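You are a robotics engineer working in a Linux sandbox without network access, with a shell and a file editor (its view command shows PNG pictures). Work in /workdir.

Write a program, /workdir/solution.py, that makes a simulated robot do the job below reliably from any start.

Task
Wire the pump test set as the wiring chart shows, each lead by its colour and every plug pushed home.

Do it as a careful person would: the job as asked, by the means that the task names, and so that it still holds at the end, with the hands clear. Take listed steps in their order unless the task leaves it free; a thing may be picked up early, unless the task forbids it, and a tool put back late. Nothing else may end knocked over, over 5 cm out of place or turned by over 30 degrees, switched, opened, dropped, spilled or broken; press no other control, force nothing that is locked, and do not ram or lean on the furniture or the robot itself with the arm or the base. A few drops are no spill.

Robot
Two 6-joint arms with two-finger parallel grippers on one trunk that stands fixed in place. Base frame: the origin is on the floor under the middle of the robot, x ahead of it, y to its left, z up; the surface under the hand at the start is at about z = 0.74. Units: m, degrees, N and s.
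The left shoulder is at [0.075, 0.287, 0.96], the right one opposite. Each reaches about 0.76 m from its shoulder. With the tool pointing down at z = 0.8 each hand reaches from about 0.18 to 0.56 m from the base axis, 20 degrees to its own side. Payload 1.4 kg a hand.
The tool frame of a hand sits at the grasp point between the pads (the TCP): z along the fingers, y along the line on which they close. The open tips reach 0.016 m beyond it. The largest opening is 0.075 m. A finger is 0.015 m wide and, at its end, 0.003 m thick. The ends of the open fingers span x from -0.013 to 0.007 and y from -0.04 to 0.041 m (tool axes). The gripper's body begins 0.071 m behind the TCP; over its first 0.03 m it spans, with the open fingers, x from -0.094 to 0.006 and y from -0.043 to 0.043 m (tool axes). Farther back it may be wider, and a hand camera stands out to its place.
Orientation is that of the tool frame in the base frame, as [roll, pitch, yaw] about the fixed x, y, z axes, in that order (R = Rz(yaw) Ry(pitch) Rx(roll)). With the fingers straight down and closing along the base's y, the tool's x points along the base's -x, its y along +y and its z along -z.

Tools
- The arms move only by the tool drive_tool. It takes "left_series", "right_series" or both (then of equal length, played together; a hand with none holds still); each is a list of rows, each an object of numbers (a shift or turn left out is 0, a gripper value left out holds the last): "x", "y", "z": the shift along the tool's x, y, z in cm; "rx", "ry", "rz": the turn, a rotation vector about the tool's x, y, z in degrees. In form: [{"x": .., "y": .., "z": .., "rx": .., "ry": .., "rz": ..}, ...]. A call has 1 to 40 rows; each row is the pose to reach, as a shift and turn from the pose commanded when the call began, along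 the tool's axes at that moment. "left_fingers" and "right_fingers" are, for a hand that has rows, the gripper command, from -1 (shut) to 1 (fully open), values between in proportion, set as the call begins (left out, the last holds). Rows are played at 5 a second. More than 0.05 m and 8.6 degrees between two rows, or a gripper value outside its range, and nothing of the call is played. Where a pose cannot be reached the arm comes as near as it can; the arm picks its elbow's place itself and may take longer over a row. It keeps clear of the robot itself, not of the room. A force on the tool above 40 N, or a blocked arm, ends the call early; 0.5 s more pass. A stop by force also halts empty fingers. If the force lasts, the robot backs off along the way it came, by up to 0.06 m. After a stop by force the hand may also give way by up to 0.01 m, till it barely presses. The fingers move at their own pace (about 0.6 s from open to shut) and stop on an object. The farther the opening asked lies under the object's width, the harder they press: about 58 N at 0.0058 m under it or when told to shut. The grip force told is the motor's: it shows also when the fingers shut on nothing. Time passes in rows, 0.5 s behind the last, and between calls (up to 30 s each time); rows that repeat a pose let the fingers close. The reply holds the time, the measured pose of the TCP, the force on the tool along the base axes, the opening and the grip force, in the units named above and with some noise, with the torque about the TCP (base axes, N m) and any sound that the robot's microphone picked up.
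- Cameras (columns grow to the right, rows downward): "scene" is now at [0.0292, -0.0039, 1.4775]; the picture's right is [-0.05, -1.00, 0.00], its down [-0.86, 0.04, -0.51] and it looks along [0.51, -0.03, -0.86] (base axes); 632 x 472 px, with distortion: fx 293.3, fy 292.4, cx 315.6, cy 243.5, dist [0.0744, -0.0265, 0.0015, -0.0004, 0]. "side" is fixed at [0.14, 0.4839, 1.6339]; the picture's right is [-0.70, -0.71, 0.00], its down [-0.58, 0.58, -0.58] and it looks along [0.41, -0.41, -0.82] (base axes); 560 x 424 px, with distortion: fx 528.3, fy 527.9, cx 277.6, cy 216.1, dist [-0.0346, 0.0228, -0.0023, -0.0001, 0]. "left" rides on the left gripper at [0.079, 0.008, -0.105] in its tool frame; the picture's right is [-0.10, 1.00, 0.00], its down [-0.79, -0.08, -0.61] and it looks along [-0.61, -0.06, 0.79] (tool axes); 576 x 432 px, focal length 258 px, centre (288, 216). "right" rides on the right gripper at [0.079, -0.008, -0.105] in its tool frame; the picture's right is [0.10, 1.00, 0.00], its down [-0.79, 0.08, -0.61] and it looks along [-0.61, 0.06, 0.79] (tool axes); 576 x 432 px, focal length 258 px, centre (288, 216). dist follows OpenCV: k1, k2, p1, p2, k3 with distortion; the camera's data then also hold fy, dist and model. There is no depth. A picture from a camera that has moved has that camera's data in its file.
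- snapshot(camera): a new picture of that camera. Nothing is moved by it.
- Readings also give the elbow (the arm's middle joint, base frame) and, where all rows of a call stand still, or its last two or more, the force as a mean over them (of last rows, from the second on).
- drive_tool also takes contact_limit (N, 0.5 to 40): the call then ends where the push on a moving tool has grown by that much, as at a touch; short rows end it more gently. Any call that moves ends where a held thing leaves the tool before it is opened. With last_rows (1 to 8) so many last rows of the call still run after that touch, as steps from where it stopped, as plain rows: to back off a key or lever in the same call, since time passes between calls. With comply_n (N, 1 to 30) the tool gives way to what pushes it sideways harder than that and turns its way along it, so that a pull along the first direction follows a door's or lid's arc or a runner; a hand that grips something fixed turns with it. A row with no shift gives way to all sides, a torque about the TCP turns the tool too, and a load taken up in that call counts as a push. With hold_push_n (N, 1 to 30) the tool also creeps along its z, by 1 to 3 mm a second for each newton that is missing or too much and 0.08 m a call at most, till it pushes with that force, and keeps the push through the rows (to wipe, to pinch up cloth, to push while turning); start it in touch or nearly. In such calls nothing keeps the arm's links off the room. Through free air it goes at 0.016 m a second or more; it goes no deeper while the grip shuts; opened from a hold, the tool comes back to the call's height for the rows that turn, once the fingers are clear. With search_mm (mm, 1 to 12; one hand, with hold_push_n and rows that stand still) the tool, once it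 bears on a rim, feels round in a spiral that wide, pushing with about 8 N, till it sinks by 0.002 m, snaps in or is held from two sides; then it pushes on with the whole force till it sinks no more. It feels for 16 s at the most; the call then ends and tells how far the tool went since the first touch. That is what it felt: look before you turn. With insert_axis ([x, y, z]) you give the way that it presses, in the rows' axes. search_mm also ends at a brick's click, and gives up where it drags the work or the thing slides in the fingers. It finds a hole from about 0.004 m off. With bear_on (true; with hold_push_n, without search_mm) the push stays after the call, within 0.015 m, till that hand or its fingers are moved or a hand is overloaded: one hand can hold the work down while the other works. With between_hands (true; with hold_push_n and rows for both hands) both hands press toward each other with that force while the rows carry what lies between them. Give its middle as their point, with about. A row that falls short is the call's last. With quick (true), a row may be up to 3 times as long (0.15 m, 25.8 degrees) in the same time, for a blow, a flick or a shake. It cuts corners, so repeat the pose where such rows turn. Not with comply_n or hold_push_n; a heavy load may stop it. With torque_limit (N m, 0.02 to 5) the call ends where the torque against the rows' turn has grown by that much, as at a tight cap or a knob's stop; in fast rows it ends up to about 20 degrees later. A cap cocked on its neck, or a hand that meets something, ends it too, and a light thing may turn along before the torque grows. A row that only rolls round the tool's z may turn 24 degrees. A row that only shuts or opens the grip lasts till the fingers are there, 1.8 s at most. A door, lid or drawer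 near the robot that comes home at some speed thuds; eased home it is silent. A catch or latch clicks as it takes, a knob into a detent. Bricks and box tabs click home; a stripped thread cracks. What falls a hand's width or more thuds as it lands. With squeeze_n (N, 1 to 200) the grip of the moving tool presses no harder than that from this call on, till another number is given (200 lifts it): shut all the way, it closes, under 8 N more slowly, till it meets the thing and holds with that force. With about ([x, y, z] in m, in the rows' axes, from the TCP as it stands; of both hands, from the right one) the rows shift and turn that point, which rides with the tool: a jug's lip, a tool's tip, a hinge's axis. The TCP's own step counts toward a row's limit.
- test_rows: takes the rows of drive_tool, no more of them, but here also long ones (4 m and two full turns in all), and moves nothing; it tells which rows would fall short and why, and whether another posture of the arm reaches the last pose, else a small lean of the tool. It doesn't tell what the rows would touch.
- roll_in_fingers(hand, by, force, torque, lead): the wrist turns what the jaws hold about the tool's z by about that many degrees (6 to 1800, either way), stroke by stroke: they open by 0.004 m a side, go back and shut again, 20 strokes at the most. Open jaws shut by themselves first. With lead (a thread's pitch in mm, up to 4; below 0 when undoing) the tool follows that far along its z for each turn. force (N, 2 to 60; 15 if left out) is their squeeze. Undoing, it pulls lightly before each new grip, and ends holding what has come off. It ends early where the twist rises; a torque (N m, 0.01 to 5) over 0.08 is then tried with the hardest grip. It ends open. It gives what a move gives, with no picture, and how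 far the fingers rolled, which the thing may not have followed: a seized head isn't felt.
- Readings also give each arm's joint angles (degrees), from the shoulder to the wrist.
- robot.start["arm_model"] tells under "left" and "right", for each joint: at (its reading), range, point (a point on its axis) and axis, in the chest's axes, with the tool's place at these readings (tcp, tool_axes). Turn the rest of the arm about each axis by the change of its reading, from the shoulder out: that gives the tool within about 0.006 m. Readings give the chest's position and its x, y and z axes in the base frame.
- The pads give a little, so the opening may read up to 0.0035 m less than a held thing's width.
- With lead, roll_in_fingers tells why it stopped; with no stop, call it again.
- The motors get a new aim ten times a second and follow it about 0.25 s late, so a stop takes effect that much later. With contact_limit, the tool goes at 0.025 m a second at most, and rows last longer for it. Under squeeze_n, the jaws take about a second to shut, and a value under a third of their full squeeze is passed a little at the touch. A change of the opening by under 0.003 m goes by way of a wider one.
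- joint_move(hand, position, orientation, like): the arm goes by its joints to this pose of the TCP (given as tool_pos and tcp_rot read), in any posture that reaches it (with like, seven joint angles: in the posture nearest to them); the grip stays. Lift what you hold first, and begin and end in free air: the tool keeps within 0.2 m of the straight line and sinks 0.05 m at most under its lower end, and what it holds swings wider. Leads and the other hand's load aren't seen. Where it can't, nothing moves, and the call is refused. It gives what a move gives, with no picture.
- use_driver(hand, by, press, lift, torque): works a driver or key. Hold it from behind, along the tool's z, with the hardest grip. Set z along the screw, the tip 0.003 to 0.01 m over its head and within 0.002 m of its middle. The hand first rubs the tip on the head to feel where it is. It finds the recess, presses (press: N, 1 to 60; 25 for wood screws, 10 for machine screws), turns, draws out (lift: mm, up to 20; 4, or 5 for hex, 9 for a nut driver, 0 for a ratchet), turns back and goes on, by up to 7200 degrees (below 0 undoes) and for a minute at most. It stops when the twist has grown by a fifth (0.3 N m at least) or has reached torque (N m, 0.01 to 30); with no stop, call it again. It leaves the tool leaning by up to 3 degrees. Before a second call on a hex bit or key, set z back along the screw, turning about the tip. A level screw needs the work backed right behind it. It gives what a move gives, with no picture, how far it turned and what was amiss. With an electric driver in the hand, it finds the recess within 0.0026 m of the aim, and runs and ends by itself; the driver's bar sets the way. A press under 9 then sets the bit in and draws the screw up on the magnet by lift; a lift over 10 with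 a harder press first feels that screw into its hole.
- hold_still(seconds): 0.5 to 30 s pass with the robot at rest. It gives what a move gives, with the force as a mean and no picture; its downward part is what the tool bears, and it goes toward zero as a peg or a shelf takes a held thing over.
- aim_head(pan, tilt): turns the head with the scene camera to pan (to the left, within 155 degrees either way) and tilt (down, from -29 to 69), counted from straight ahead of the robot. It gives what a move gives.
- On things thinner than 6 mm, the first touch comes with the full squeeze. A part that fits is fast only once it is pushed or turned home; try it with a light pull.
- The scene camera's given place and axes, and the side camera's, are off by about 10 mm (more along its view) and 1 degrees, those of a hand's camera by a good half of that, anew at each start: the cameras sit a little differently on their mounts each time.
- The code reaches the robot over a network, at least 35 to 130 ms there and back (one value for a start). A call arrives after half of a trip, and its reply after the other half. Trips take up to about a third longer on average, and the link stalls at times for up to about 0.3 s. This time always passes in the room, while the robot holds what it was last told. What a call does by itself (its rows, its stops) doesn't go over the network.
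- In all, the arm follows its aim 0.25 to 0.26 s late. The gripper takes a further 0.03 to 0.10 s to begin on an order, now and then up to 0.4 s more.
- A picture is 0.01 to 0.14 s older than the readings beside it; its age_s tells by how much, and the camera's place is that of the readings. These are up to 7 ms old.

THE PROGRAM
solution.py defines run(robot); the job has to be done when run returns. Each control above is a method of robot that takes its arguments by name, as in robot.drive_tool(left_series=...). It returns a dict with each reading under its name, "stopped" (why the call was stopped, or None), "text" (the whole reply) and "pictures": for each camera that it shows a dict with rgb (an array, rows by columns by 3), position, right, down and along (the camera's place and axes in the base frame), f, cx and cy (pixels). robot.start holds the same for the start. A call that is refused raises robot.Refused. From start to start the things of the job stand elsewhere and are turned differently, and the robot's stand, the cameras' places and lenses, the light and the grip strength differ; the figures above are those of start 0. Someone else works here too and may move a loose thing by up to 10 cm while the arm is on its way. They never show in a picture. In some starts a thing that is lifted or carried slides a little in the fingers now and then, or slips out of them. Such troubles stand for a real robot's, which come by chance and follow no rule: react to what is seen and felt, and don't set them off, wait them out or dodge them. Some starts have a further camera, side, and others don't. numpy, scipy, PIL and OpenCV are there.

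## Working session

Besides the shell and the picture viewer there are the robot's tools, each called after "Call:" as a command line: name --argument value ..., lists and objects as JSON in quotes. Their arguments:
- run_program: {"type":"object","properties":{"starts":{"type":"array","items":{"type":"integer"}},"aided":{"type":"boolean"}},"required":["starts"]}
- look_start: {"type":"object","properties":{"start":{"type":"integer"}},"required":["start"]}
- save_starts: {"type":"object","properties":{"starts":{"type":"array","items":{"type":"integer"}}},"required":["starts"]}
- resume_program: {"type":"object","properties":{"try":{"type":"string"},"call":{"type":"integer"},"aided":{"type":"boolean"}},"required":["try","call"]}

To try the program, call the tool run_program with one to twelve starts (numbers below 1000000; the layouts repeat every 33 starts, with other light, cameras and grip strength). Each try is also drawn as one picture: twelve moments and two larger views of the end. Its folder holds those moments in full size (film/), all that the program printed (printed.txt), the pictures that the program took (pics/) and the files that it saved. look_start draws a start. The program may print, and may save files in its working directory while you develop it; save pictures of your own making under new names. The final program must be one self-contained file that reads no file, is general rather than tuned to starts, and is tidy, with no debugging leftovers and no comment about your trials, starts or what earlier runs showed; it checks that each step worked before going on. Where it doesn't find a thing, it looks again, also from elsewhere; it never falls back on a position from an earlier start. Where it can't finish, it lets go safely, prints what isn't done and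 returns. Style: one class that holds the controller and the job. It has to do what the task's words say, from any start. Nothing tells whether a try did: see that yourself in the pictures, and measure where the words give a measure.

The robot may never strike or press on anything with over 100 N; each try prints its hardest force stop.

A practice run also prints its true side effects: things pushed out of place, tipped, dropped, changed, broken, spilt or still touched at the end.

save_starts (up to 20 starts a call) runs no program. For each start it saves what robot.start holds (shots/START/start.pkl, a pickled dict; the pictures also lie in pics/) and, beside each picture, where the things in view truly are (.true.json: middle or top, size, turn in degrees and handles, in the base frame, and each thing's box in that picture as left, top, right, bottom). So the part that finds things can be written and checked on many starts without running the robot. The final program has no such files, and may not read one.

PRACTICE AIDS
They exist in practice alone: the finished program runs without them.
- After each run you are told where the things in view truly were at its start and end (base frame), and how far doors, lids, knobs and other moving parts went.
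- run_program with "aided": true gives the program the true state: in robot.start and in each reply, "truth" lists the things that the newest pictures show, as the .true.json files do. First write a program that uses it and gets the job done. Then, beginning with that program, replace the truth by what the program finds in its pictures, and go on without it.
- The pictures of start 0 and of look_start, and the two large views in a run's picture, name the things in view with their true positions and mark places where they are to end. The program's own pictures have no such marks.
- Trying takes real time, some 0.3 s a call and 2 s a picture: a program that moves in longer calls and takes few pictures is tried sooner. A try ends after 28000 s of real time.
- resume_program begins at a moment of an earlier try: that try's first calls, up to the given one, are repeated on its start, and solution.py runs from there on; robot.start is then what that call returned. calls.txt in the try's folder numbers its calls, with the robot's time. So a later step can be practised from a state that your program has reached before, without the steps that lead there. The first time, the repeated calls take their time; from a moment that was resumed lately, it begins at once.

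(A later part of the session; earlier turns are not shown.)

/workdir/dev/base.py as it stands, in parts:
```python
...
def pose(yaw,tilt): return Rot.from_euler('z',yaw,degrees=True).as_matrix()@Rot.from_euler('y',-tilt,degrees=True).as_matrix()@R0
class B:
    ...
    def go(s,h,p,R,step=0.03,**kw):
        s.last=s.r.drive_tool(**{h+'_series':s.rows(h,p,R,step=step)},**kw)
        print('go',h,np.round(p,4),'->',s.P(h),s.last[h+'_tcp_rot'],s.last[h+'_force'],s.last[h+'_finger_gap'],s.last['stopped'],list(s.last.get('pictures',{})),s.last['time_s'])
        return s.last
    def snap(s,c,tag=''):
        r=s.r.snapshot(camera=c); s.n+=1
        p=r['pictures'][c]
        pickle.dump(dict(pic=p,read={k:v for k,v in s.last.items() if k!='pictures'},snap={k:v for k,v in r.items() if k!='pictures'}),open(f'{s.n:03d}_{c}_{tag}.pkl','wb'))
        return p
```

```bash
cd /workdir; ls -R runs/005_start0 | head -120; cat runs/005_start0/calls.txt | head -30; cat > dev/sheet.py <<'E'
import sys, cv2, numpy as np, pickle
def load(f):
    if f.endswith('.pkl'): return pickle.load(open(f,'rb'))['pic']['rgb'][...,::-1].copy()
    return cv2.imread(f)
def sheet(ims,out,n=3,sc=1.0,labels=None):
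    ims=[cv2.resize(i,None,fx=sc,fy=sc,interpolation=cv2.INTER_CUBIC if sc>=1 else cv2.INTER_AREA) for i in ims]
    H=max(i.shape[0] for i in ims); W=max(i.shape[1] for i in ims)
    o=np.zeros((H*((len(ims)+n-1)//n),W*min(n,len(ims)),3),np.uint8)
    for k,i in enumerate(ims):
        if labels: cv2.putText(i,str(labels[k]),(3,14),0,0.5,(0,255,0),1)
        o[k//n*H:k//n*H+i.shape[0],k%n*W:k%n*W+i.shape[1]]=i
    cv2.imwrite(out,o)
if __name__=='__main__':
    out,n,sc=sys.argv[1],int(sys.argv[2]),float(sys.argv[3]); fs=sys.argv[4:]
    sheet([load(f) for f in fs],out,n,sc,[f.split('/')[-1] for f in fs])
E
python3 dev/sheet.py v/a.png 3 1 runs/005_start0/*.pkl
```

```text
runs/005_start0:
001_scene_.pkl
002_left_.pkl
003_left_.pkl
004_left_.pkl
005_side_.pkl
006_left_.pkl
007_left_.pkl
008_left_.pkl
009_side_.pkl
010_right_.pkl
011_right_.pkl
012_right_.pkl
013_side_.pkl
014_scene_.pkl
015_right_.pkl
calls.txt
film
film.png
pics
printed.txt
solution.py

runs/005_start0/film:
00_0s.png
01_6s.png
02_6s.png
03_6s.png
04_12s.png
05_12s.png
06_17s.png
07_17s.png
08_23s.png
09_26s.png
10_26s.png
11_28s.png

runs/005_start0/pics:
000_left.json
000_left.png
000_right.json
000_right.png
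000_scene.json
000_scene.png
000_side.json
000_side.png
004_scene.json
004_scene.png
005_side.json
005_side.png
007_left.json
007_left.png
009_left.json
009_left.png
012_left.json
012_left.png
013_side.json
013_side.png
015_left.json
015_left.png
018_left.json
018_left.png
020_left.json
020_left.png
021_side.json
021_side.png
024_right.json
024_right.png
026_right.json
026_right.png
028_right.json
028_right.png
029_side.json
029_side.png
030_scene.json
030_scene.png
032_right.json
032_right.png
1 3.2 s drive_tool
2 6.3 s drive_tool
3 6.3 s snapshot
4 6.4 s snapshot
5 9.3 s drive_tool
6 9.4 s snapshot
7 10.5 s drive_tool
8 10.6 s snapshot
9 11.8 s drive_tool
10 11.9 s snapshot
11 11.9 s snapshot
12 13.9 s drive_tool
13 13.9 s snapshot
14 16.9 s drive_tool
15 17.0 s snapshot
16 20.1 s drive_tool
17 20.2 s snapshot
18 20.2 s snapshot
19 23.0 s drive_tool
20 23.1 s snapshot
21 24.4 s drive_tool
22 24.5 s snapshot
23 26.2 s drive_tool
24 26.3 s snapshot
25 26.3 s snapshot
26 26.4 s snapshot
27 27.8 s drive_tool
28 27.8 s snapshot
```

View /workdir/v/a.png

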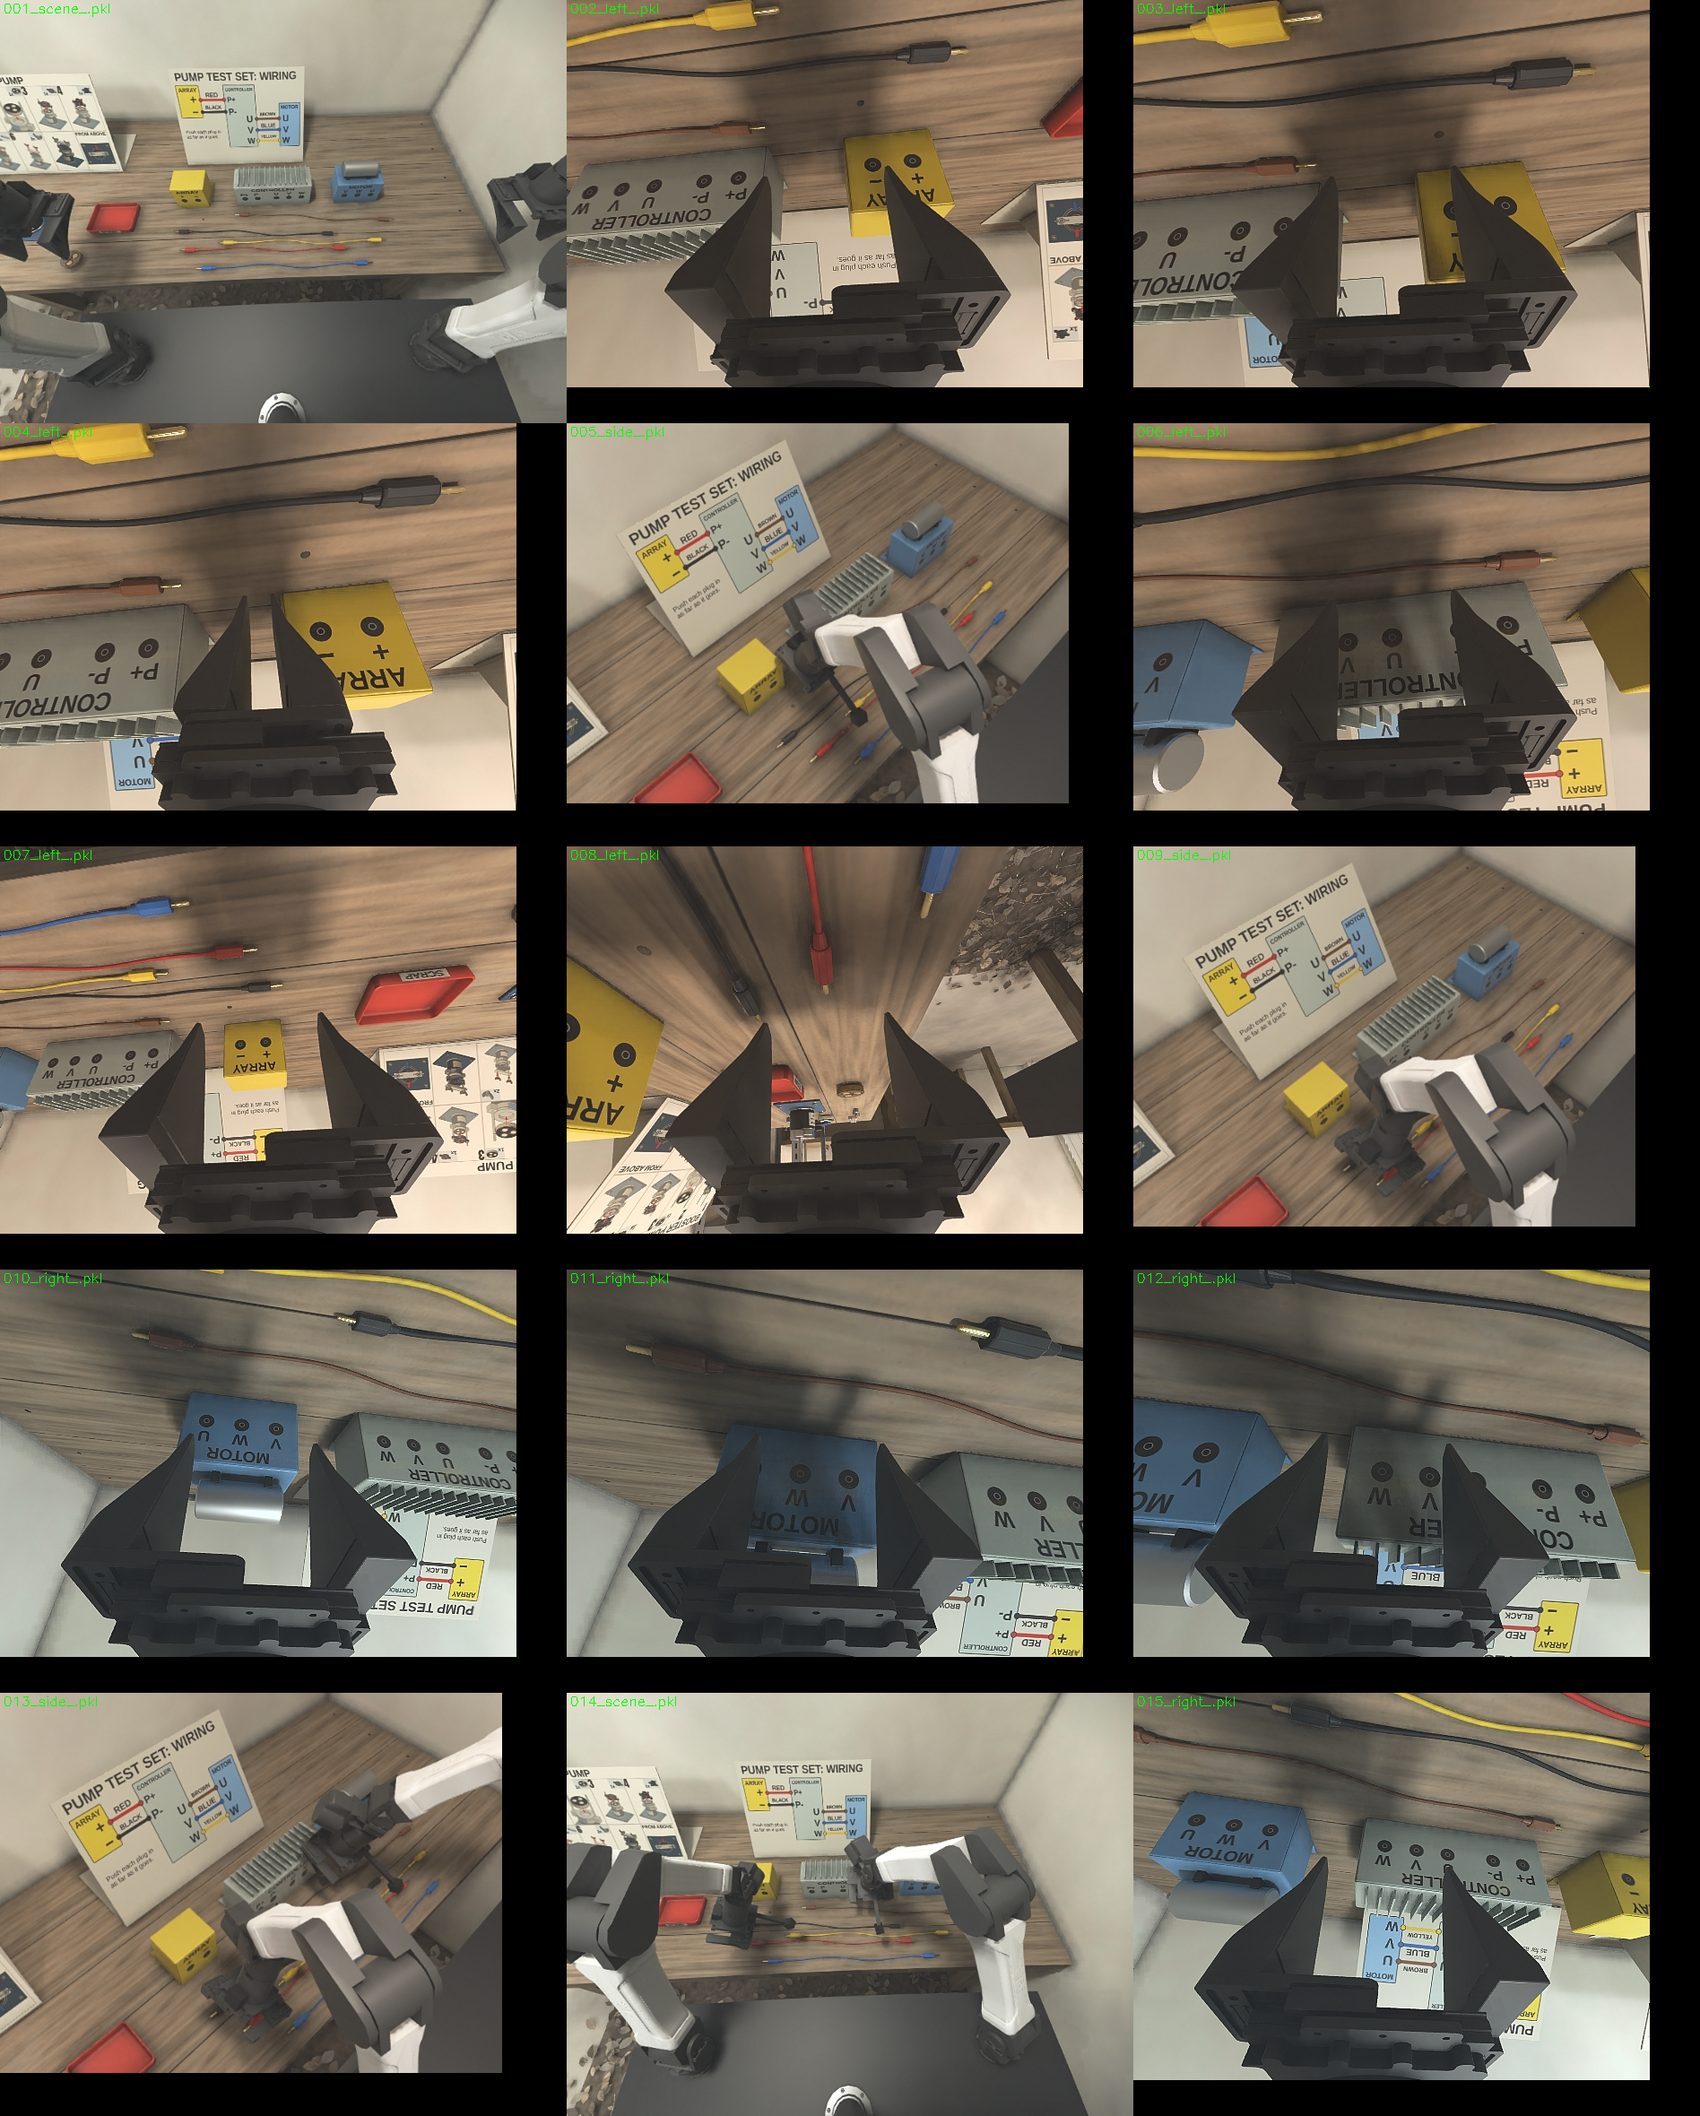

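```bash
cd /workdir; python3 - <<'E'
import sys; sys.path.insert(0,'dev')
from sheet import *
d='runs/005_start0/'
a=load(d+'004_left_.pkl'); b=load(d+'011_right_.pkl'); c=load(d+'008_left_.pkl'); e=load(d+'003_left_.pkl')
sheet([a[150:300,290:490],a[0:150,350:550],b[130:280,170:370],b[20:170,376:576],c[50:200,180:380],e[0:150,30:230]],'v/a.png',2,4)
E
```

```text
(no output)
```

View /workdir/v/a.png

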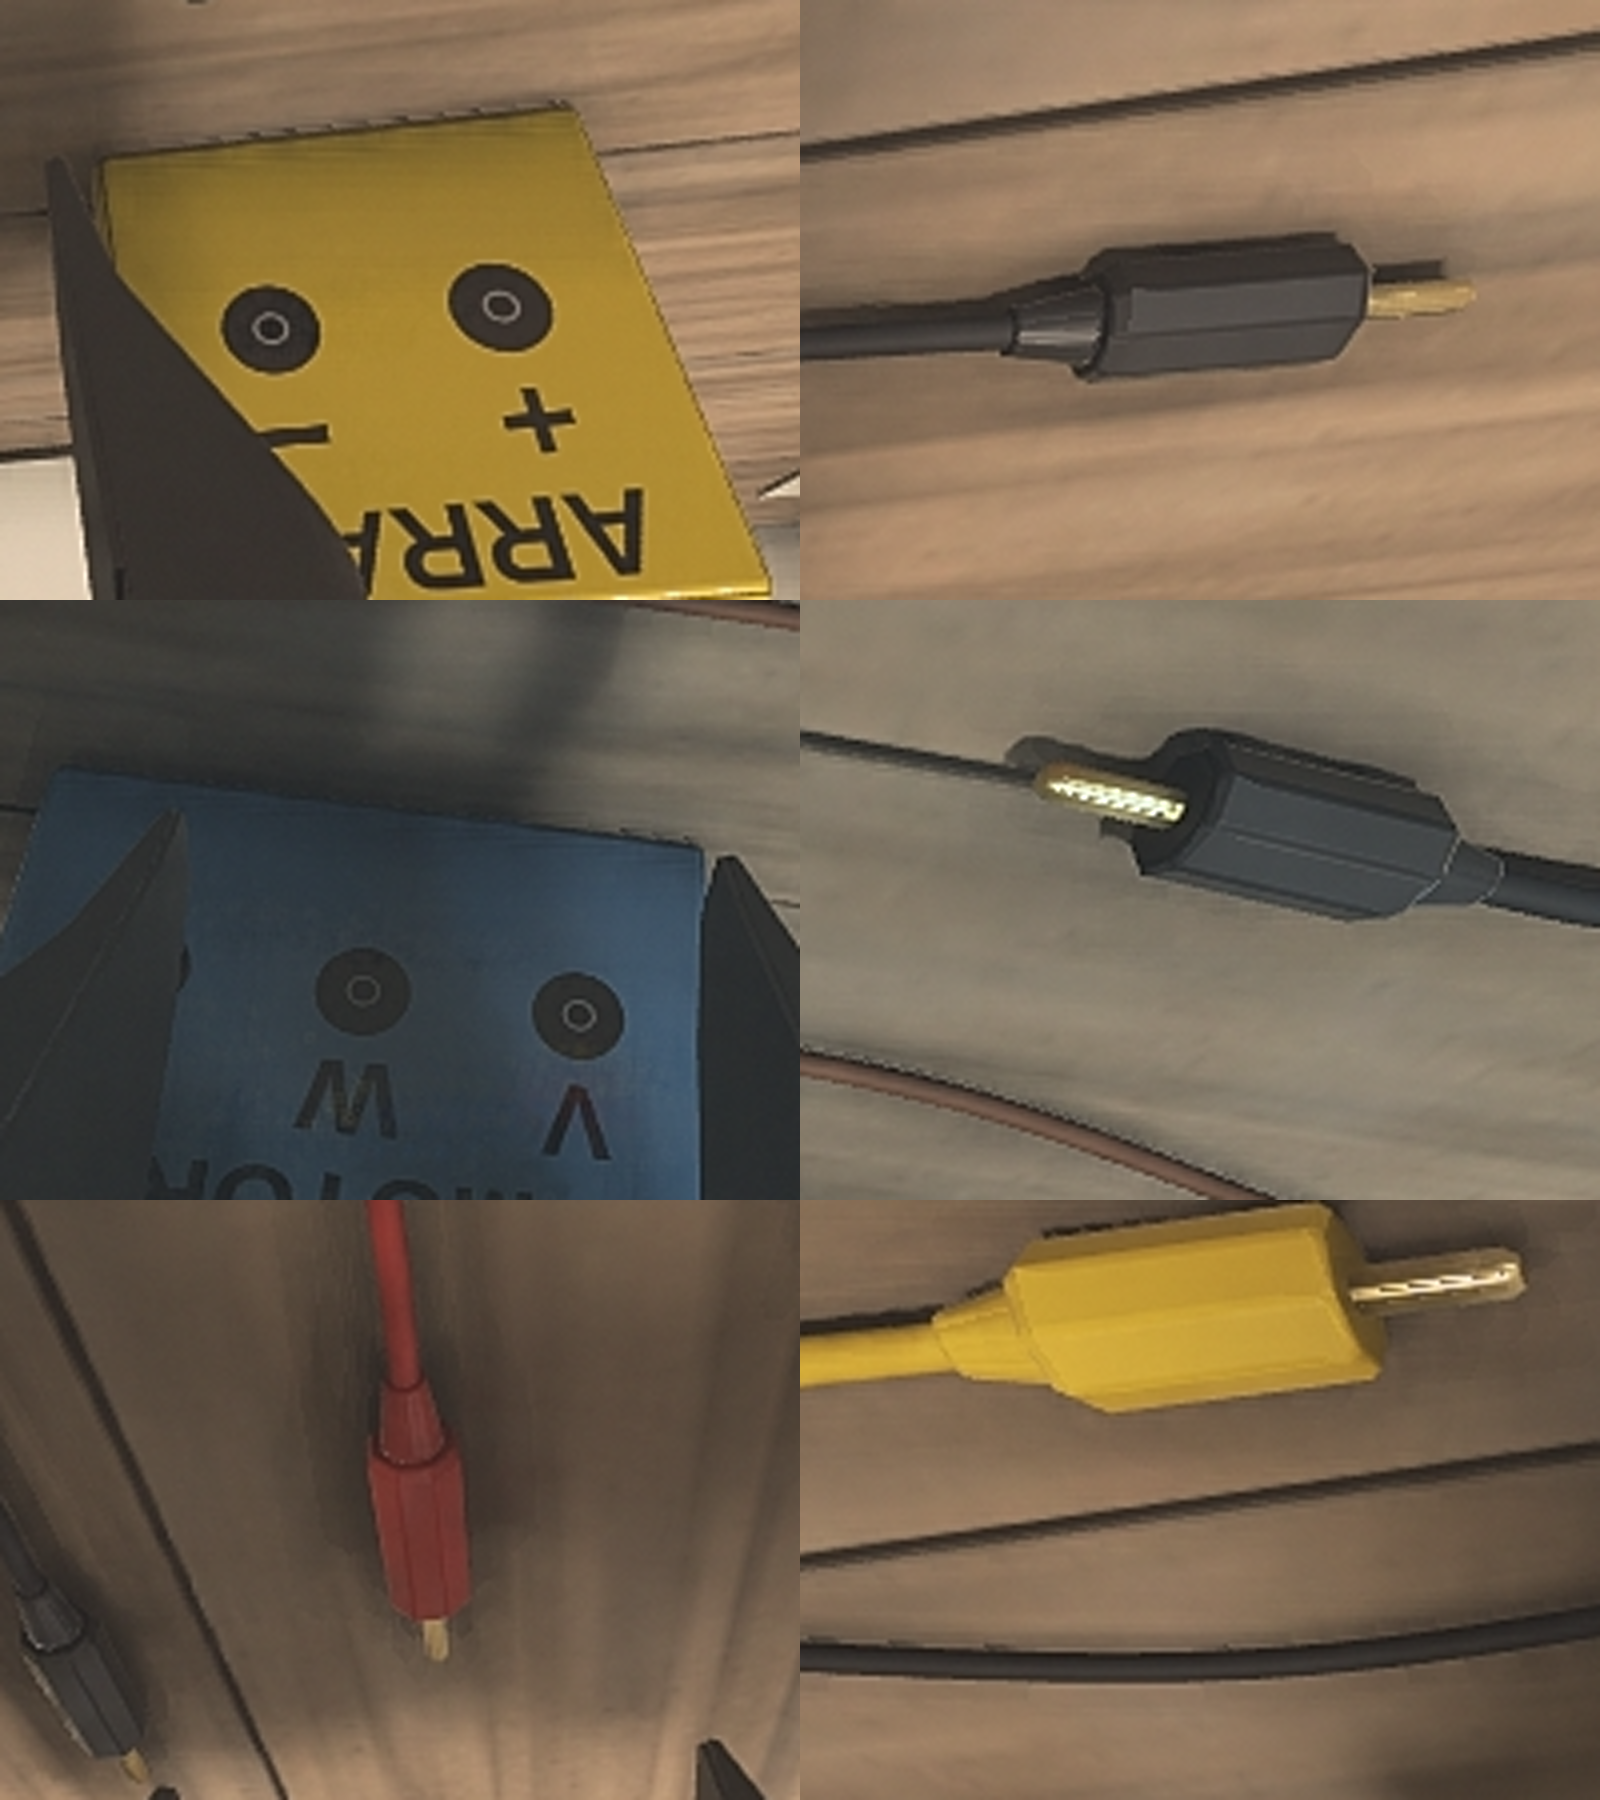

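View /workdir/runs/005_start0/film.png

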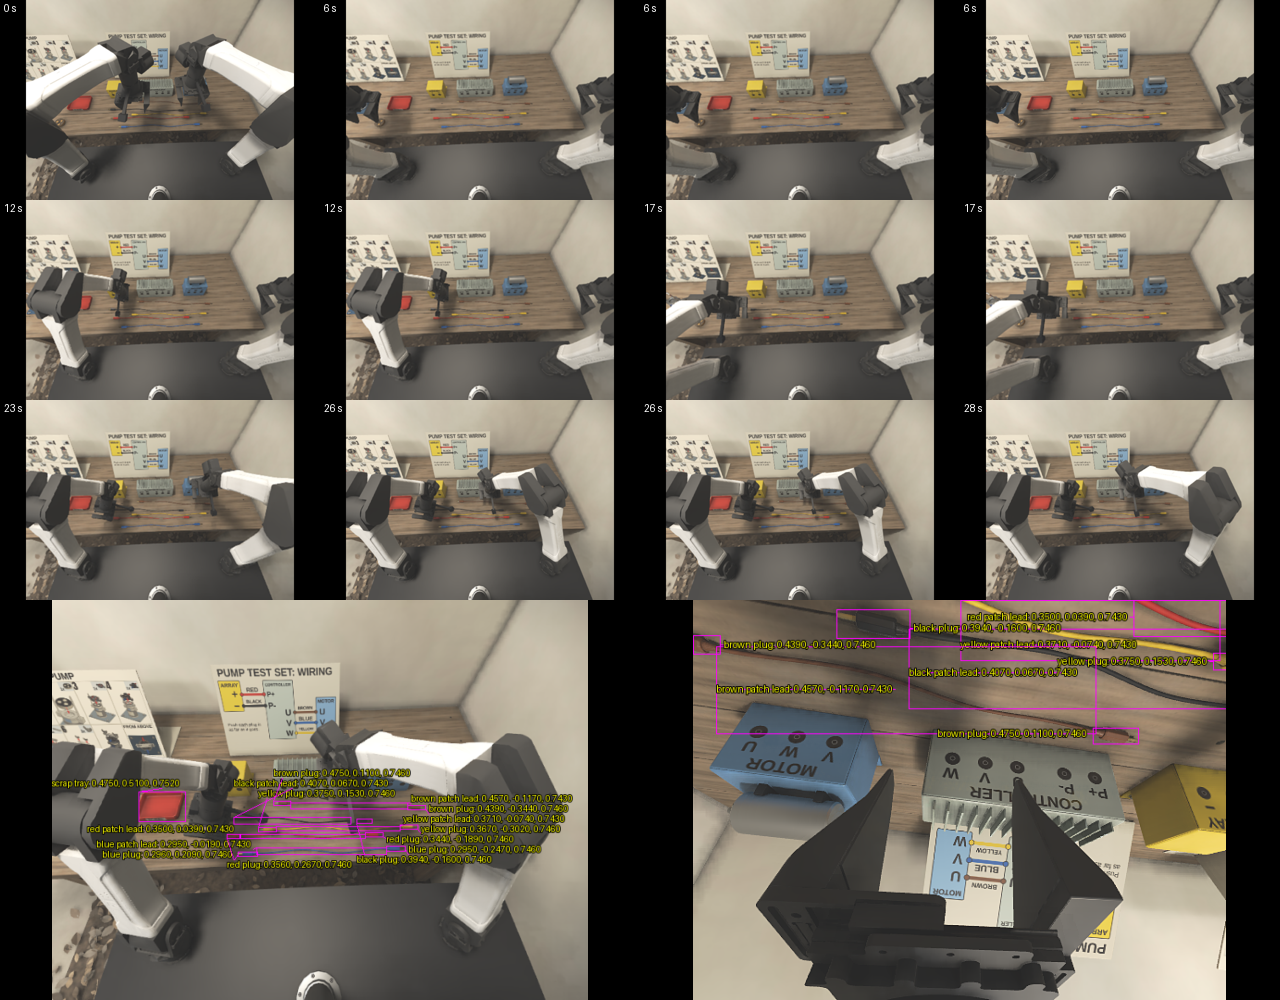

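```bash
cd /workdir; cat > dev/util.py <<'E'
import sys, pickle, numpy as np, cv2
from scipy.spatial.transform import Rotation as Rot
np.set_printoptions(precision=4,suppress=True,linewidth=160)
def pic(f): return pickle.load(open(f,'rb'))['pic']
def Rc(p): return np.array([p['right'],p['down'],p['along']]).T
def ray(p,uv):
    d=Rc(p)@np.array([(uv[0]-p['cx'])/p['f'],(uv[1]-p['cy'])/p['f'],1]); return d/np.linalg.norm(d)
def tri(obs):
    A=np.zeros((3,3));b=np.zeros(3)
    for p,uv in obs:
        d=ray(p,uv);M=np.eye(3)-np.outer(d,d);A+=M;b+=M@p['position']
    X=np.linalg.solve(A,b); return X,[np.round(proj(p,X)-uv,1) for p,uv in obs]
def proj(p,X):
    c=(np.asarray(X)-p['position'])@Rc(p); return np.stack([c[...,0]/c[...,2]*p['f']+p['cx'],c[...,1]/c[...,2]*p['f']+p['cy']],-1)
def zoom(im,box,sc=4,grid=10):
    x0,y0,x1,y1=box
    z=cv2.resize(im[y0:y1,x0:x1],None,fx=sc,fy=sc,interpolation=cv2.INTER_CUBIC)
    for x in range((x0//grid+1)*grid,x1,grid):
        X=int((x-x0+.5)*sc); cv2.line(z,(X,0),(X,6),(0,255,0),1)
        if x%(2*grid)==0: cv2.putText(z,str(x),(X-12,18),0,0.4,(0,255,0),1)
    for y in range((y0//grid+1)*grid,y1,grid):
        Y=int((y-y0+.5)*sc); cv2.line(z,(0,Y),(6,Y),(0,255,0),1)
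        if y%(2*grid)==0: cv2.putText(z,str(y),(8,Y+4),0,0.4,(0,255,0),1)
    return z
E
python3 - <<'E'
import sys; sys.path.insert(0,'dev')
from util import *
d='runs/005_start0/'
def discs(p):
    g=cv2.cvtColor(p['rgb'],cv2.COLOR_RGB2GRAY).astype(np.float32)
    g=p['rgb'].max(2).astype(np.float32)
    bg=cv2.morphologyEx(g,cv2.MORPH_CLOSE,cv2.getStructuringElement(cv2.MORPH_ELLIPSE,(35,35)))
    m=(g/bg<0.68).astype(np.uint8)
    out=[]
    for c in cv2.findContours(m,cv2.RETR_CCOMP,cv2.CHAIN_APPROX_NONE)[0]:
        if len(c)<20: continue
        e=cv2.fitEllipse(c); a=cv2.contourArea(c)
        if abs(a/(np.pi/4*e[1][0]*e[1][1]+1e-6)-1)<0.03 and e[1][0]/e[1][1]>0.5 and a>40: out.append((round(e[0][0],1),round(e[0][1],1),round(e[1][0]+1,1),round(e[1][1]+1,1)))
    return sorted(out)
for f in ['002_left_','003_left_','004_left_','006_left_','007_left_','008_left_','010_right_','011_right_','012_right_','015_right_']:
    p=pic(d+f+'.pkl'); print(f,p['position'],discs(p))
E
```

```text
002_left_ [0.3092 0.2077 0.9268] [(25.5, 214.1, 11.3, 20.9), (61.1, 210.8, 11.9, 20.1), (84.6, 245.0, 8.5, 12.5), (84.6, 245.1, 11.2, 16.5), (97.2, 207.2, 12.7, 19.6), (139.2, 240.4, 11.9, 16.9), (139.4, 240.2, 8.8, 12.3), (153.0, 201.9, 13.6, 19.0), (191.3, 198.0, 14.1, 19.0), (340.9, 183.4, 15.8, 19.3), (385.4, 179.1, 15.3, 20.4)]
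003_left_ [0.3346 0.2073 0.8605] [(28.0, 318.5, 14.4, 24.2), (28.1, 318.3, 10.1, 17.6), (49.0, 263.8, 16.3, 26.8), (98.1, 312.9, 10.6, 17.0), (98.1, 312.9, 16.1, 23.2), (118.9, 257.1, 17.9, 25.6)]
004_left_ [0.3365 0.2066 0.8612] [(24.4, 317.5, 14.7, 24.7), (24.5, 317.3, 10.2, 17.3), (45.8, 262.1, 16.4, 27.0), (95.3, 311.6, 16.1, 23.5), (95.4, 311.4, 10.8, 17.2), (116.5, 255.3, 18.0, 25.8), (165.1, 250.6, 19.2, 25.4), (357.2, 232.0, 22.0, 25.3), (414.6, 226.5, 21.4, 27.3)]
006_left_ [0.3267 0.0073 0.8659] [(32.6, 266.0, 15.5, 26.2), (239.2, 243.9, 19.9, 22.4), (288.2, 238.8, 21.0, 23.2), (293.8, 292.3, 13.0, 15.3), (293.8, 292.5, 19.3, 20.3), (417.1, 225.0, 20.4, 26.1)]
007_left_ [0.1819 0.3    0.9601] [(58.6, 241.0, 8.7, 14.1), (83.0, 238.7, 8.9, 13.5), (107.6, 236.3, 9.4, 13.4), (145.0, 232.6, 9.5, 12.7), (170.4, 230.1, 10.0, 13.0), (267.6, 220.7, 10.9, 12.6), (295.9, 218.0, 11.1, 12.8)]
008_left_ [0.3502 0.1532 0.862 ] [(64.2, 232.0, 25.2, 27.4), (563.1, 78.4, 9.6, 14.1)]
010_right_ [ 0.2848 -0.2561  0.9462] [(230.0, 168.4, 14.2, 17.5), (251.4, 205.6, 10.0, 10.4), (251.4, 205.7, 12.4, 14.3), (269.2, 173.0, 13.7, 17.3), (277.5, 208.5, 12.5, 14.0), (307.6, 177.5, 13.8, 16.9), (427.5, 191.5, 12.2, 17.5), (460.9, 195.4, 11.8, 17.3), (493.4, 199.2, 11.2, 17.8), (540.9, 204.8, 10.7, 17.9)]
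011_right_ [ 0.3335 -0.2566  0.862 ] [(232.6, 280.8, 19.4, 20.9), (232.7, 280.7, 13.9, 16.1), (260.1, 227.5, 21.7, 23.4), (270.7, 284.6, 19.1, 20.6), (270.9, 284.4, 13.3, 15.9), (314.1, 233.6, 21.2, 23.6), (479.4, 252.5, 17.2, 25.4), (524.1, 257.5, 16.2, 25.8), (566.9, 262.0, 15.3, 24.1)]
012_right_ [ 0.3401 -0.0867  0.8608] [(16.4, 196.8, 21.1, 33.1), (80.7, 203.7, 21.5, 30.6), (277.1, 225.2, 22.6, 24.6), (330.1, 230.9, 21.9, 24.8), (455.6, 244.4, 18.7, 26.0), (462.5, 300.0, 11.0, 16.5), (503.3, 249.7, 17.5, 26.6)]
015_right_ [ 0.2815 -0.0862  0.9589] [(70.2, 141.8, 12.9, 20.3), (80.5, 178.3, 11.3, 16.6), (108.2, 181.9, 8.3, 11.8), (108.2, 181.9, 11.2, 16.3), (111.7, 147.4, 13.3, 19.2), (152.4, 153.0, 13.2, 18.7), (279.9, 170.5, 13.6, 16.7), (315.4, 175.4, 13.4, 16.7), (349.9, 180.1, 12.8, 16.4), (400.8, 187.2, 12.3, 16.6), (401.4, 219.3, 8.0, 10.5), (401.4, 219.5, 10.8, 13.8), (433.8, 191.7, 12.0, 16.9), (551.4, 207.8, 10.1, 17.9)]
```

```bash
cd /workdir; python3 - <<'E'
import sys; sys.path.insert(0,'dev')
from util import *
d='runs/005_start0/'
P={int(f[:3]):pic(d+f+'.pkl') for f in ['002_left_','003_left_','004_left_','006_left_','007_left_','008_left_','010_right_','011_right_','012_right_','015_right_']}
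S={'A+':{2:(385.4,179.1),4:(414.6,226.5),7:(295.9,218),8:(64.2,232)},
'A-':{2:(340.9,183.4),4:(357.2,232),7:(267.6,220.7)},
'P+':{2:(191.3,198),4:(165.1,250.6),6:(417.1,225),7:(170.4,230.1)},
'P-':{2:(153,201.9),3:(118.9,257.1),4:(116.5,255.3),7:(145,232.6)},
'U':{2:(97.2,207.2),4:(45.8,262.1),6:(288.2,238.8),7:(107.6,236.3)},
'V':{2:(61.1,210.8),6:(239.2,243.9),7:(83,238.7)},
'rP+':{12:(503.3,249.7),15:(433.8,191.7)},
'rP-':{12:(455.6,244.4),15:(400.8,187.2),10:(540.9,204.8)},
'rU':{10:(493.4,199.2),11:(566.9,262),15:(349.9,180.1)},
'rV':{10:(460.9,195.4),11:(524.1,257.5),12:(330.1,230.9),15:(315.4,175.4)},
'rW':{10:(427.5,191.5),11:(479.4,252.5),12:(277.1,225.2),15:(279.9,170.5)},
'M1':{10:(307.6,177.5),11:(314.1,233.6),12:(80.7,203.7),15:(152.4,153)},
'M2':{10:(269.2,173),11:(260.1,227.5),12:(16.4,196.8),15:(111.7,147.4)},
'M3':{10:(230,168.4),15:(70.2,141.8)},
}
X={}
for k,o in S.items():
    X[k],r=tri([(P[i],np.array(uv)) for i,uv in o.items()]); print(k,X[k],r)
# rectify
def rect(p,o,yaw,W,H=(-0.035,0.06),res=0.00025):
    u=np.array([np.sin(yaw),-np.cos(yaw),0]);
    us=np.arange(-W,W,res); vs=np.arange(H[1],H[0],-res)
    Pt=o+us[None,:,None]*u+vs[:,None,None]*np.array([0,0,1.])
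    uv=proj(p,Pt).astype(np.float32)
    return cv2.remap(p['rgb'][...,::-1],uv[...,0],uv[...,1],cv2.INTER_CUBIC)
def yw(a,b): d=X[b]-X[a]; return np.arctan2(d[0],-d[1])
print(np.degrees([yw('A+','A-'),yw('P+','V'),yw('rP+','rW'),yw('M1','M3')]))
from sheet import sheet
sheet([rect(P[4],(X['A+']+X['A-'])/2,yw('A+','A-'),0.1),rect(P[7],(X['A+']+X['A-'])/2,yw('A+','A-'),0.1),rect(P[2],X['U'],yw('P+','V'),0.1),rect(P[15],X['rU'],yw('rP+','rW'),0.1),rect(P[10],X['M2'],yw('M1','M3'),0.1),rect(P[15],X['M2'],yw('M1','M3'),0.1)],'v/a.png',2)
E
```

```text
A+ [0.5079 0.2877 0.7912] [array([ 6. , -2.9]), array([6.4, 3. ]), array([-3.1, -2.6]), array([-14.2,   0.4])]
A- [0.5298 0.2475 0.7821] [array([1.8, 1.3]), array([-1.4,  2. ]), array([-0.5, -1.9])]
P+ [0.5247 0.0959 0.7863] [array([ 2. , -1.4]), array([ 1.8, -0.1]), array([-0.2,  6.6]), array([-2.1, -2.4])]
P- [0.5285 0.053  0.787 ] [array([1.6, 0.1]), array([0.8, 1.1]), array([2.2, 1.3]), array([-2.5, -1.3])]
U [ 0.5282 -0.0075  0.7875] [array([ 1.9, -0.9]), array([ 3.2, -0.1]), array([0.4, 4.8]), array([-2.8, -1.8])]
V [ 0.5326 -0.0505  0.7866] [array([ 3.5, -0.6]), array([0.1, 4. ]), array([-2.2, -1.6])]
rP+ [0.5159 0.0959 0.7862] [array([ 1.2, -0.7]), array([-0.7,  0.5])]
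rP- [0.5219 0.0604 0.7828] [array([-0.8,  0.1]), array([-0.4,  2.6]), array([ 1.2, -2.8])]
rU [ 0.5209 -0.002   0.7829] [array([-0.7, -1.4]), array([ 4. , -3.7]), array([-1.4,  4.4])]
rV [ 0.5196 -0.0418  0.7813] [array([-0.5, -1.8]), array([ 3.4, -4.8]), array([-0.9,  2.1]), array([-0.7,  4.2])]
rW [ 0.5178 -0.0827  0.7806] [array([-0.5, -2. ]), array([ 3.1, -4.9]), array([-0.9,  2.3]), array([-0.7,  4.2])]
M1 [ 0.5111 -0.2213  0.7783] [array([-0.7, -2.6]), array([ 2.8, -4.9]), array([-1.2,  3.1]), array([-0.5,  4.1])]
M2 [ 0.5091 -0.2628  0.7777] [array([-0.6, -2.8]), array([ 2.7, -4.9]), array([-1.8,  3.3]), array([-0.3,  4.2])]
M3 [ 0.5051 -0.3026  0.7778] [array([ 0.5, -3.4]), array([-0.3,  3.4])]
[28.5657  3.0769  0.605  -4.1878]
```

View /workdir/v/a.png

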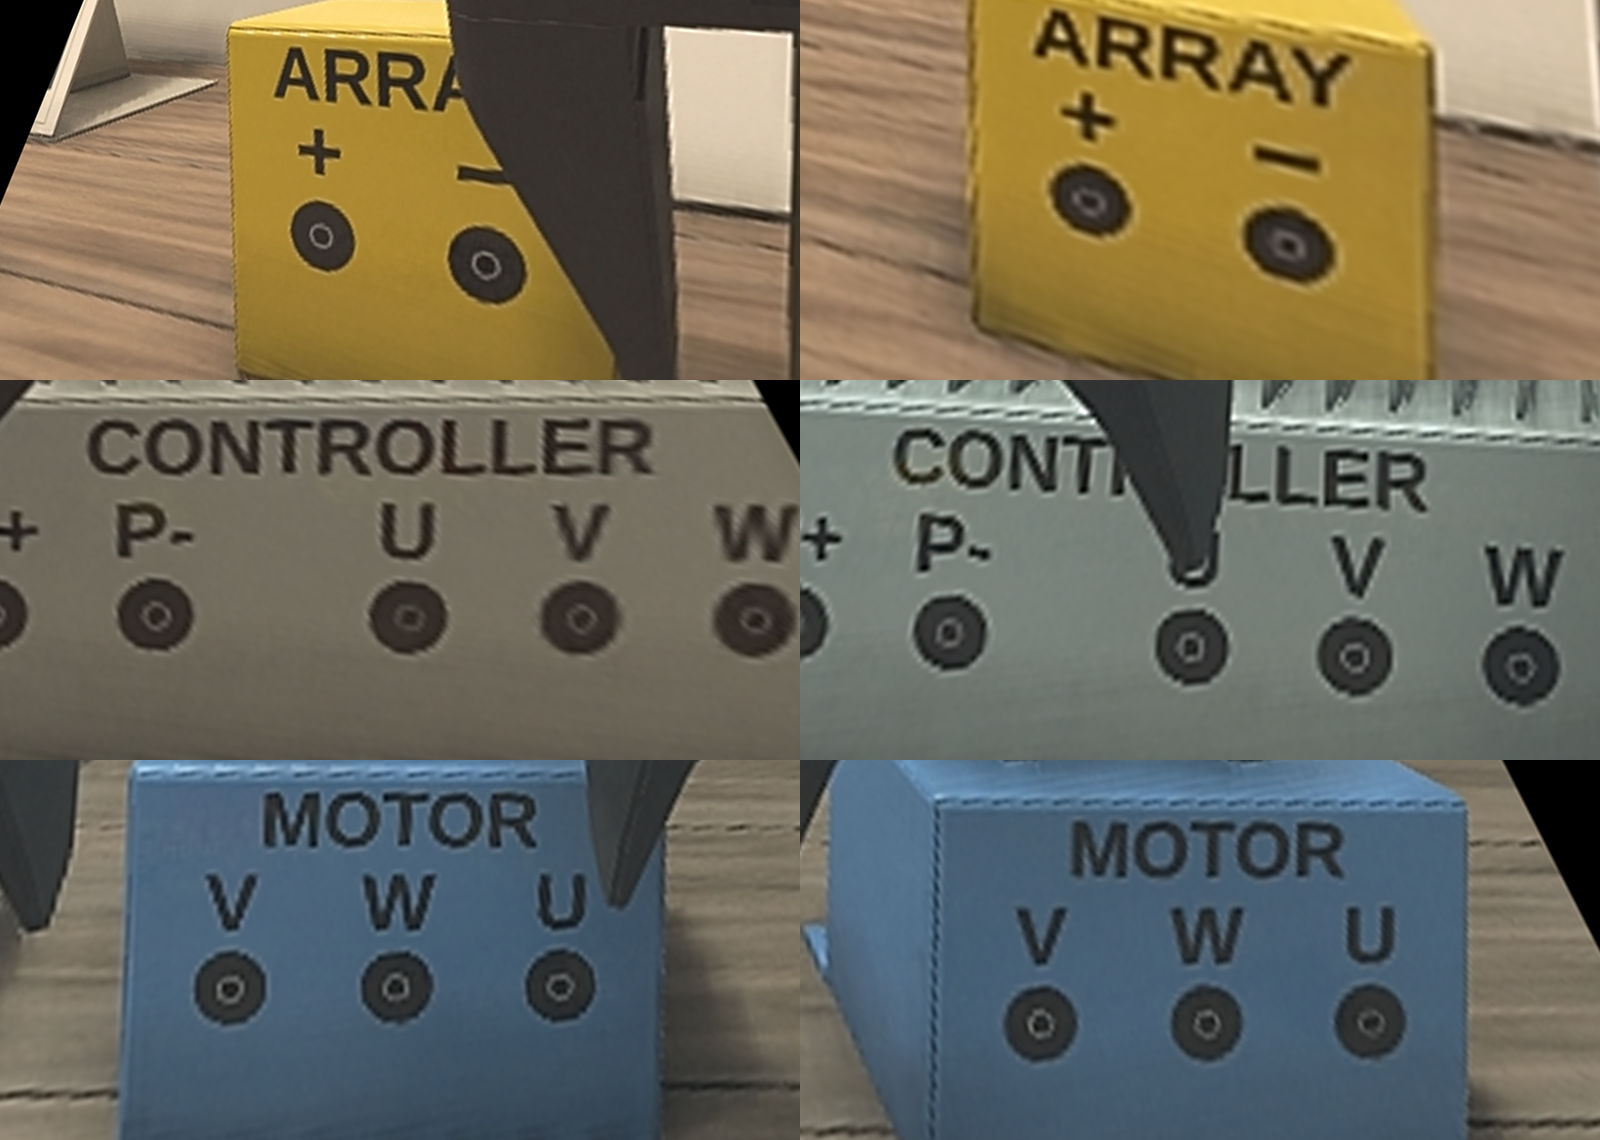

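```bash
cd /workdir; cat dev/base.py > solution.py; cat >> solution.py <<'E'
def run(robot):
    b=B(robot)
    b.go('right',[0.35,-0.15,0.93],pose(0,0),right_fingers=-0.6)
    b.go('left',[0.35,0.1,1.0],pose(-90,52),left_fingers=1)
    b.go('left',[0.35,0.0,1.0],pose(-90,52)); b.snap('left','fing')
    b.go('right',[0.35,-0.15,0.93],pose(0,0),right_fingers=1); b.snap('left','fing')
    b.go('right',[0.35,-0.15,0.93],pose(0,25),right_fingers=-0.6); b.snap('left','fing')
    b.go('left',[0.35,0.27,0.95],pose(0,40),left_fingers=-1)
    for p,y in (([0.48,0.27,0.87],0),([0.47,0.22,0.86],15),([0.47,0.32,0.86],-15),([0.44,0.27,0.90],0),([0.47,0.07,0.88],0)):
        b.go('left',p,pose(y,42)); b.snap('left','cal')
    b.go('left',[0.35,0.3,0.95],pose(0,25))
    for p,y in (([0.47,-0.04,0.88],0),([0.46,0.0,0.88],0),([0.44,-0.05,0.90],15),([0.46,-0.26,0.88],0),([0.45,-0.21,0.87],-15),([0.45,-0.31,0.87],15),([0.42,-0.26,0.91],0)):
        b.go('right',p,pose(y,42),right_fingers=-1); b.snap('right','cal')
    b.go('right',[0.3,-0.3,0.95],pose(0,25))
    b.go('left',[0.356,0.258,0.82],pose(90,25),left_fingers=-0.1); b.snap('left','pre')
    b.go('left',[0.356,0.258,0.78],pose(90,25)); b.snap('left','pre')
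    b.go('left',[0.356,0.258,0.765],pose(90,25)); b.snap('left','pre')
E
```

```text
(no output)
```

Call:
run_program --starts '[0]'

```text
start 0: the program ran to its end; ended at 40 s after 41 calls; force stops 0; side effects: none; picture: runs/006_start0/film.png
truly, at the start (base frame, m): blue patch lead middle [0.295, -0.019, 0.743]; blue plug middle [0.296, 0.209, 0.746], turned 0.0 degrees; blue plug middle [0.295, -0.247, 0.746], turned 0.0 degrees; red patch lead middle [0.35, 0.039, 0.743]; red plug middle [0.356, 0.267, 0.746], turned -1.0 degrees; red plug middle [0.344, -0.189, 0.746], turned -1.0 degrees; yellow patch lead middle [0.371, -0.074, 0.743]; yellow plug middle [0.375, 0.153, 0.746], turned -1.0 degrees; yellow plug middle [0.367, -0.302, 0.746], turned -1.0 degrees; black patch lead middle [0.407, 0.067, 0.743]; black plug middle [0.42, 0.295, 0.746], turned -3.0 degrees; black plug middle [0.394, -0.16, 0.746], turned -3.0 degrees; brown patch lead middle [0.457, -0.117, 0.743]; brown plug middle [0.475, 0.11, 0.746], turned -4.0 degrees; brown plug middle [0.439, -0.344, 0.746], turned -4.0 degrees
truly, at the end (base frame, m): blue patch lead middle [0.295, -0.019, 0.743]; blue plug middle [0.296, 0.209, 0.746], turned 0.0 degrees; blue plug middle [0.295, -0.247, 0.746], turned 0.0 degrees; red patch lead middle [0.35, 0.039, 0.743]; red plug middle [0.356, 0.267, 0.746], turned -1.0 degrees; red plug middle [0.344, -0.189, 0.746], turned -1.0 degrees; yellow patch lead middle [0.371, -0.074, 0.743]; yellow plug middle [0.375, 0.153, 0.746], turned -1.0 degrees; yellow plug middle [0.367, -0.302, 0.746], turned -1.0 degrees; black patch lead middle [0.407, 0.067, 0.743]; black plug middle [0.42, 0.295, 0.746], turned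 -3.0 degrees; black plug middle [0.394, -0.16, 0.746], turned -3.0 degrees; brown patch lead middle [0.457, -0.117, 0.743]; brown plug middle [0.475, 0.11, 0.746], turned -4.0 degrees; brown plug middle [0.439, -0.344, 0.746], turned -4.0 degrees; scrap tray middle [0.475, 0.51, 0.752], turned -90.0 degrees
1, 179.8] [2.2, 1.0, 1.3] 0.0148 None [] 1.4
go left [0.35 0.1  1.  ] -> [0.3493 0.1009 0.9997] [179.6, 51.8, 90.0] [-6.3, -1.5, -3.0] 0.075 None [] 4.9
go left [0.35 0.   1.  ] -> [ 0.3498 -0.0027  1.0005] [-179.3, 52.0, 90.2] [-3.0, 1.9, -1.0] 0.075 None [] 6.3
go right [ 0.35 -0.15  0.93] -> [ 0.3507 -0.1493  0.9292] [179.8, 0.3, -179.9] [-1.1, -0.7, -0.4] 0.0748 None [] 7.6
go right [ 0.35 -0.15  0.93] -> [ 0.3506 -0.1501  0.9286] [-179.6, 24.4, -179.7] [5.8, 2.7, 0.9] 0.0149 None [] 9.1
go left [0.35 0.27 0.95] -> [0.3516 0.2715 0.9532] [-179.5, 40.7, 179.8] [-1.7, -0.5, -2.5] 0.0 None [] 12.3
go left [0.48 0.27 0.87] -> [0.4737 0.268  0.8663] [-179.9, 41.2, -179.4] [-1.8, 0.7, 2.5] 0.0 None [] 14.1
go left [0.47 0.22 0.86] -> [0.4734 0.2252 0.8577] [-180.0, 42.4, -165.3] [-2.6, 1.6, -0.2] 0.0 None [] 15.3
go left [0.47 0.32 0.86] -> [0.4694 0.3189 0.8614] [179.9, 41.9, 165.6] [-0.6, -1.0, -0.7] 0.0 None [] 16.9
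go left [0.44 0.27 0.9 ] -> [0.4404 0.2694 0.8997] [179.8, 42.2, 179.4] [5.6, 0.7, -0.3] 0.0 None [] 18.1
go left [0.47 0.07 0.88] -> [0.4721 0.07   0.8792] [-179.8, 41.9, 179.8] [-3.5, 2.3, -0.2] 0.0 None [] 20.1
go left [0.35 0.3  0.95] -> [0.3475 0.2977 0.9491] [179.6, 24.9, -179.4] [1.8, -0.8, 0.0] 0.0 None [] 22.5
go right [ 0.47 -0.04  0.88] -> [ 0.4702 -0.0412  0.8817] [179.8, 42.1, 179.6] [0.0, -1.6, 2.3] 0.0 None [] 24.4
go right [0.46 0.   0.88] -> [ 0.4646 -0.0013  0.8803] [179.7, 42.2, -179.8] [-6.0, -6.9, -1.7] 0.0 None [] 25.4
go right [ 0.44 -0.05  0.9 ] -> [ 0.4355 -0.0471  0.8965] [-179.4, 41.8, -164.8] [-3.3, -2.5, -1.7] 0.0 None [] 26.8
go right [ 0.46 -0.26  0.88] -> [ 0.4611 -0.2606  0.8818] [179.8, 41.9, 179.6] [3.3, 0.6, 0.9] 0.0 None [] 29.0
go right [ 0.45 -0.21  0.87] -> [ 0.4484 -0.2103  0.8707] [179.6, 42.3, 165.2] [-4.6, -3.9, -1.9] 0.0 None [] 30.2
go right [ 0.45 -0.31  0.87] -> [ 0.4501 -0.3097  0.8713] [-179.4, 42.1, -164.8] [-1.0, 0.2, -1.8] 0.0 None [] 31.9
go right [ 0.42 -0.26  0.91] -> [ 0.4181 -0.2642  0.9068] [179.8, 41.3, -179.9] [1.8, -0.9, -0.9] 0.0 None [] 33.1
go right [ 0.3  -0.3   0.95] -> [ 0.299  -0.2961  0.9507] [179.9, 25.2, 179.8] [3.0, 2.0, 0.6] 0.0 None [] 34.7
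go left [0.356 0.258 0.82 ] -> [0.3539 0.2605 0.822 ] [-179.7, 24.7, -90.5] [-4.2, 3.0, 1.5] 0.034 None [] 37.9
go left [0.356 0.258 0.78 ] -> [0.3601 0.2561 0.7811] [-180.0, 25.0, -89.8] [-2.2, 1.7, 1.1] 0.034 None [] 39.0
go left [0.356 0.258 0.765] -> [0.355  0.2574 0.7647] [179.7, 25.0, -89.8] [-1.9, 1.5, 2.1] 0.034 None [] 39.8
```

```bash
cd /workdir; python3 dev/sheet.py v/a.png 3 1 runs/006_start0/00[1-3]*.pkl runs/006_start0/01[6-8]*.pkl runs/006_start0/00[459]*.pkl
```

```text
(no output)
```

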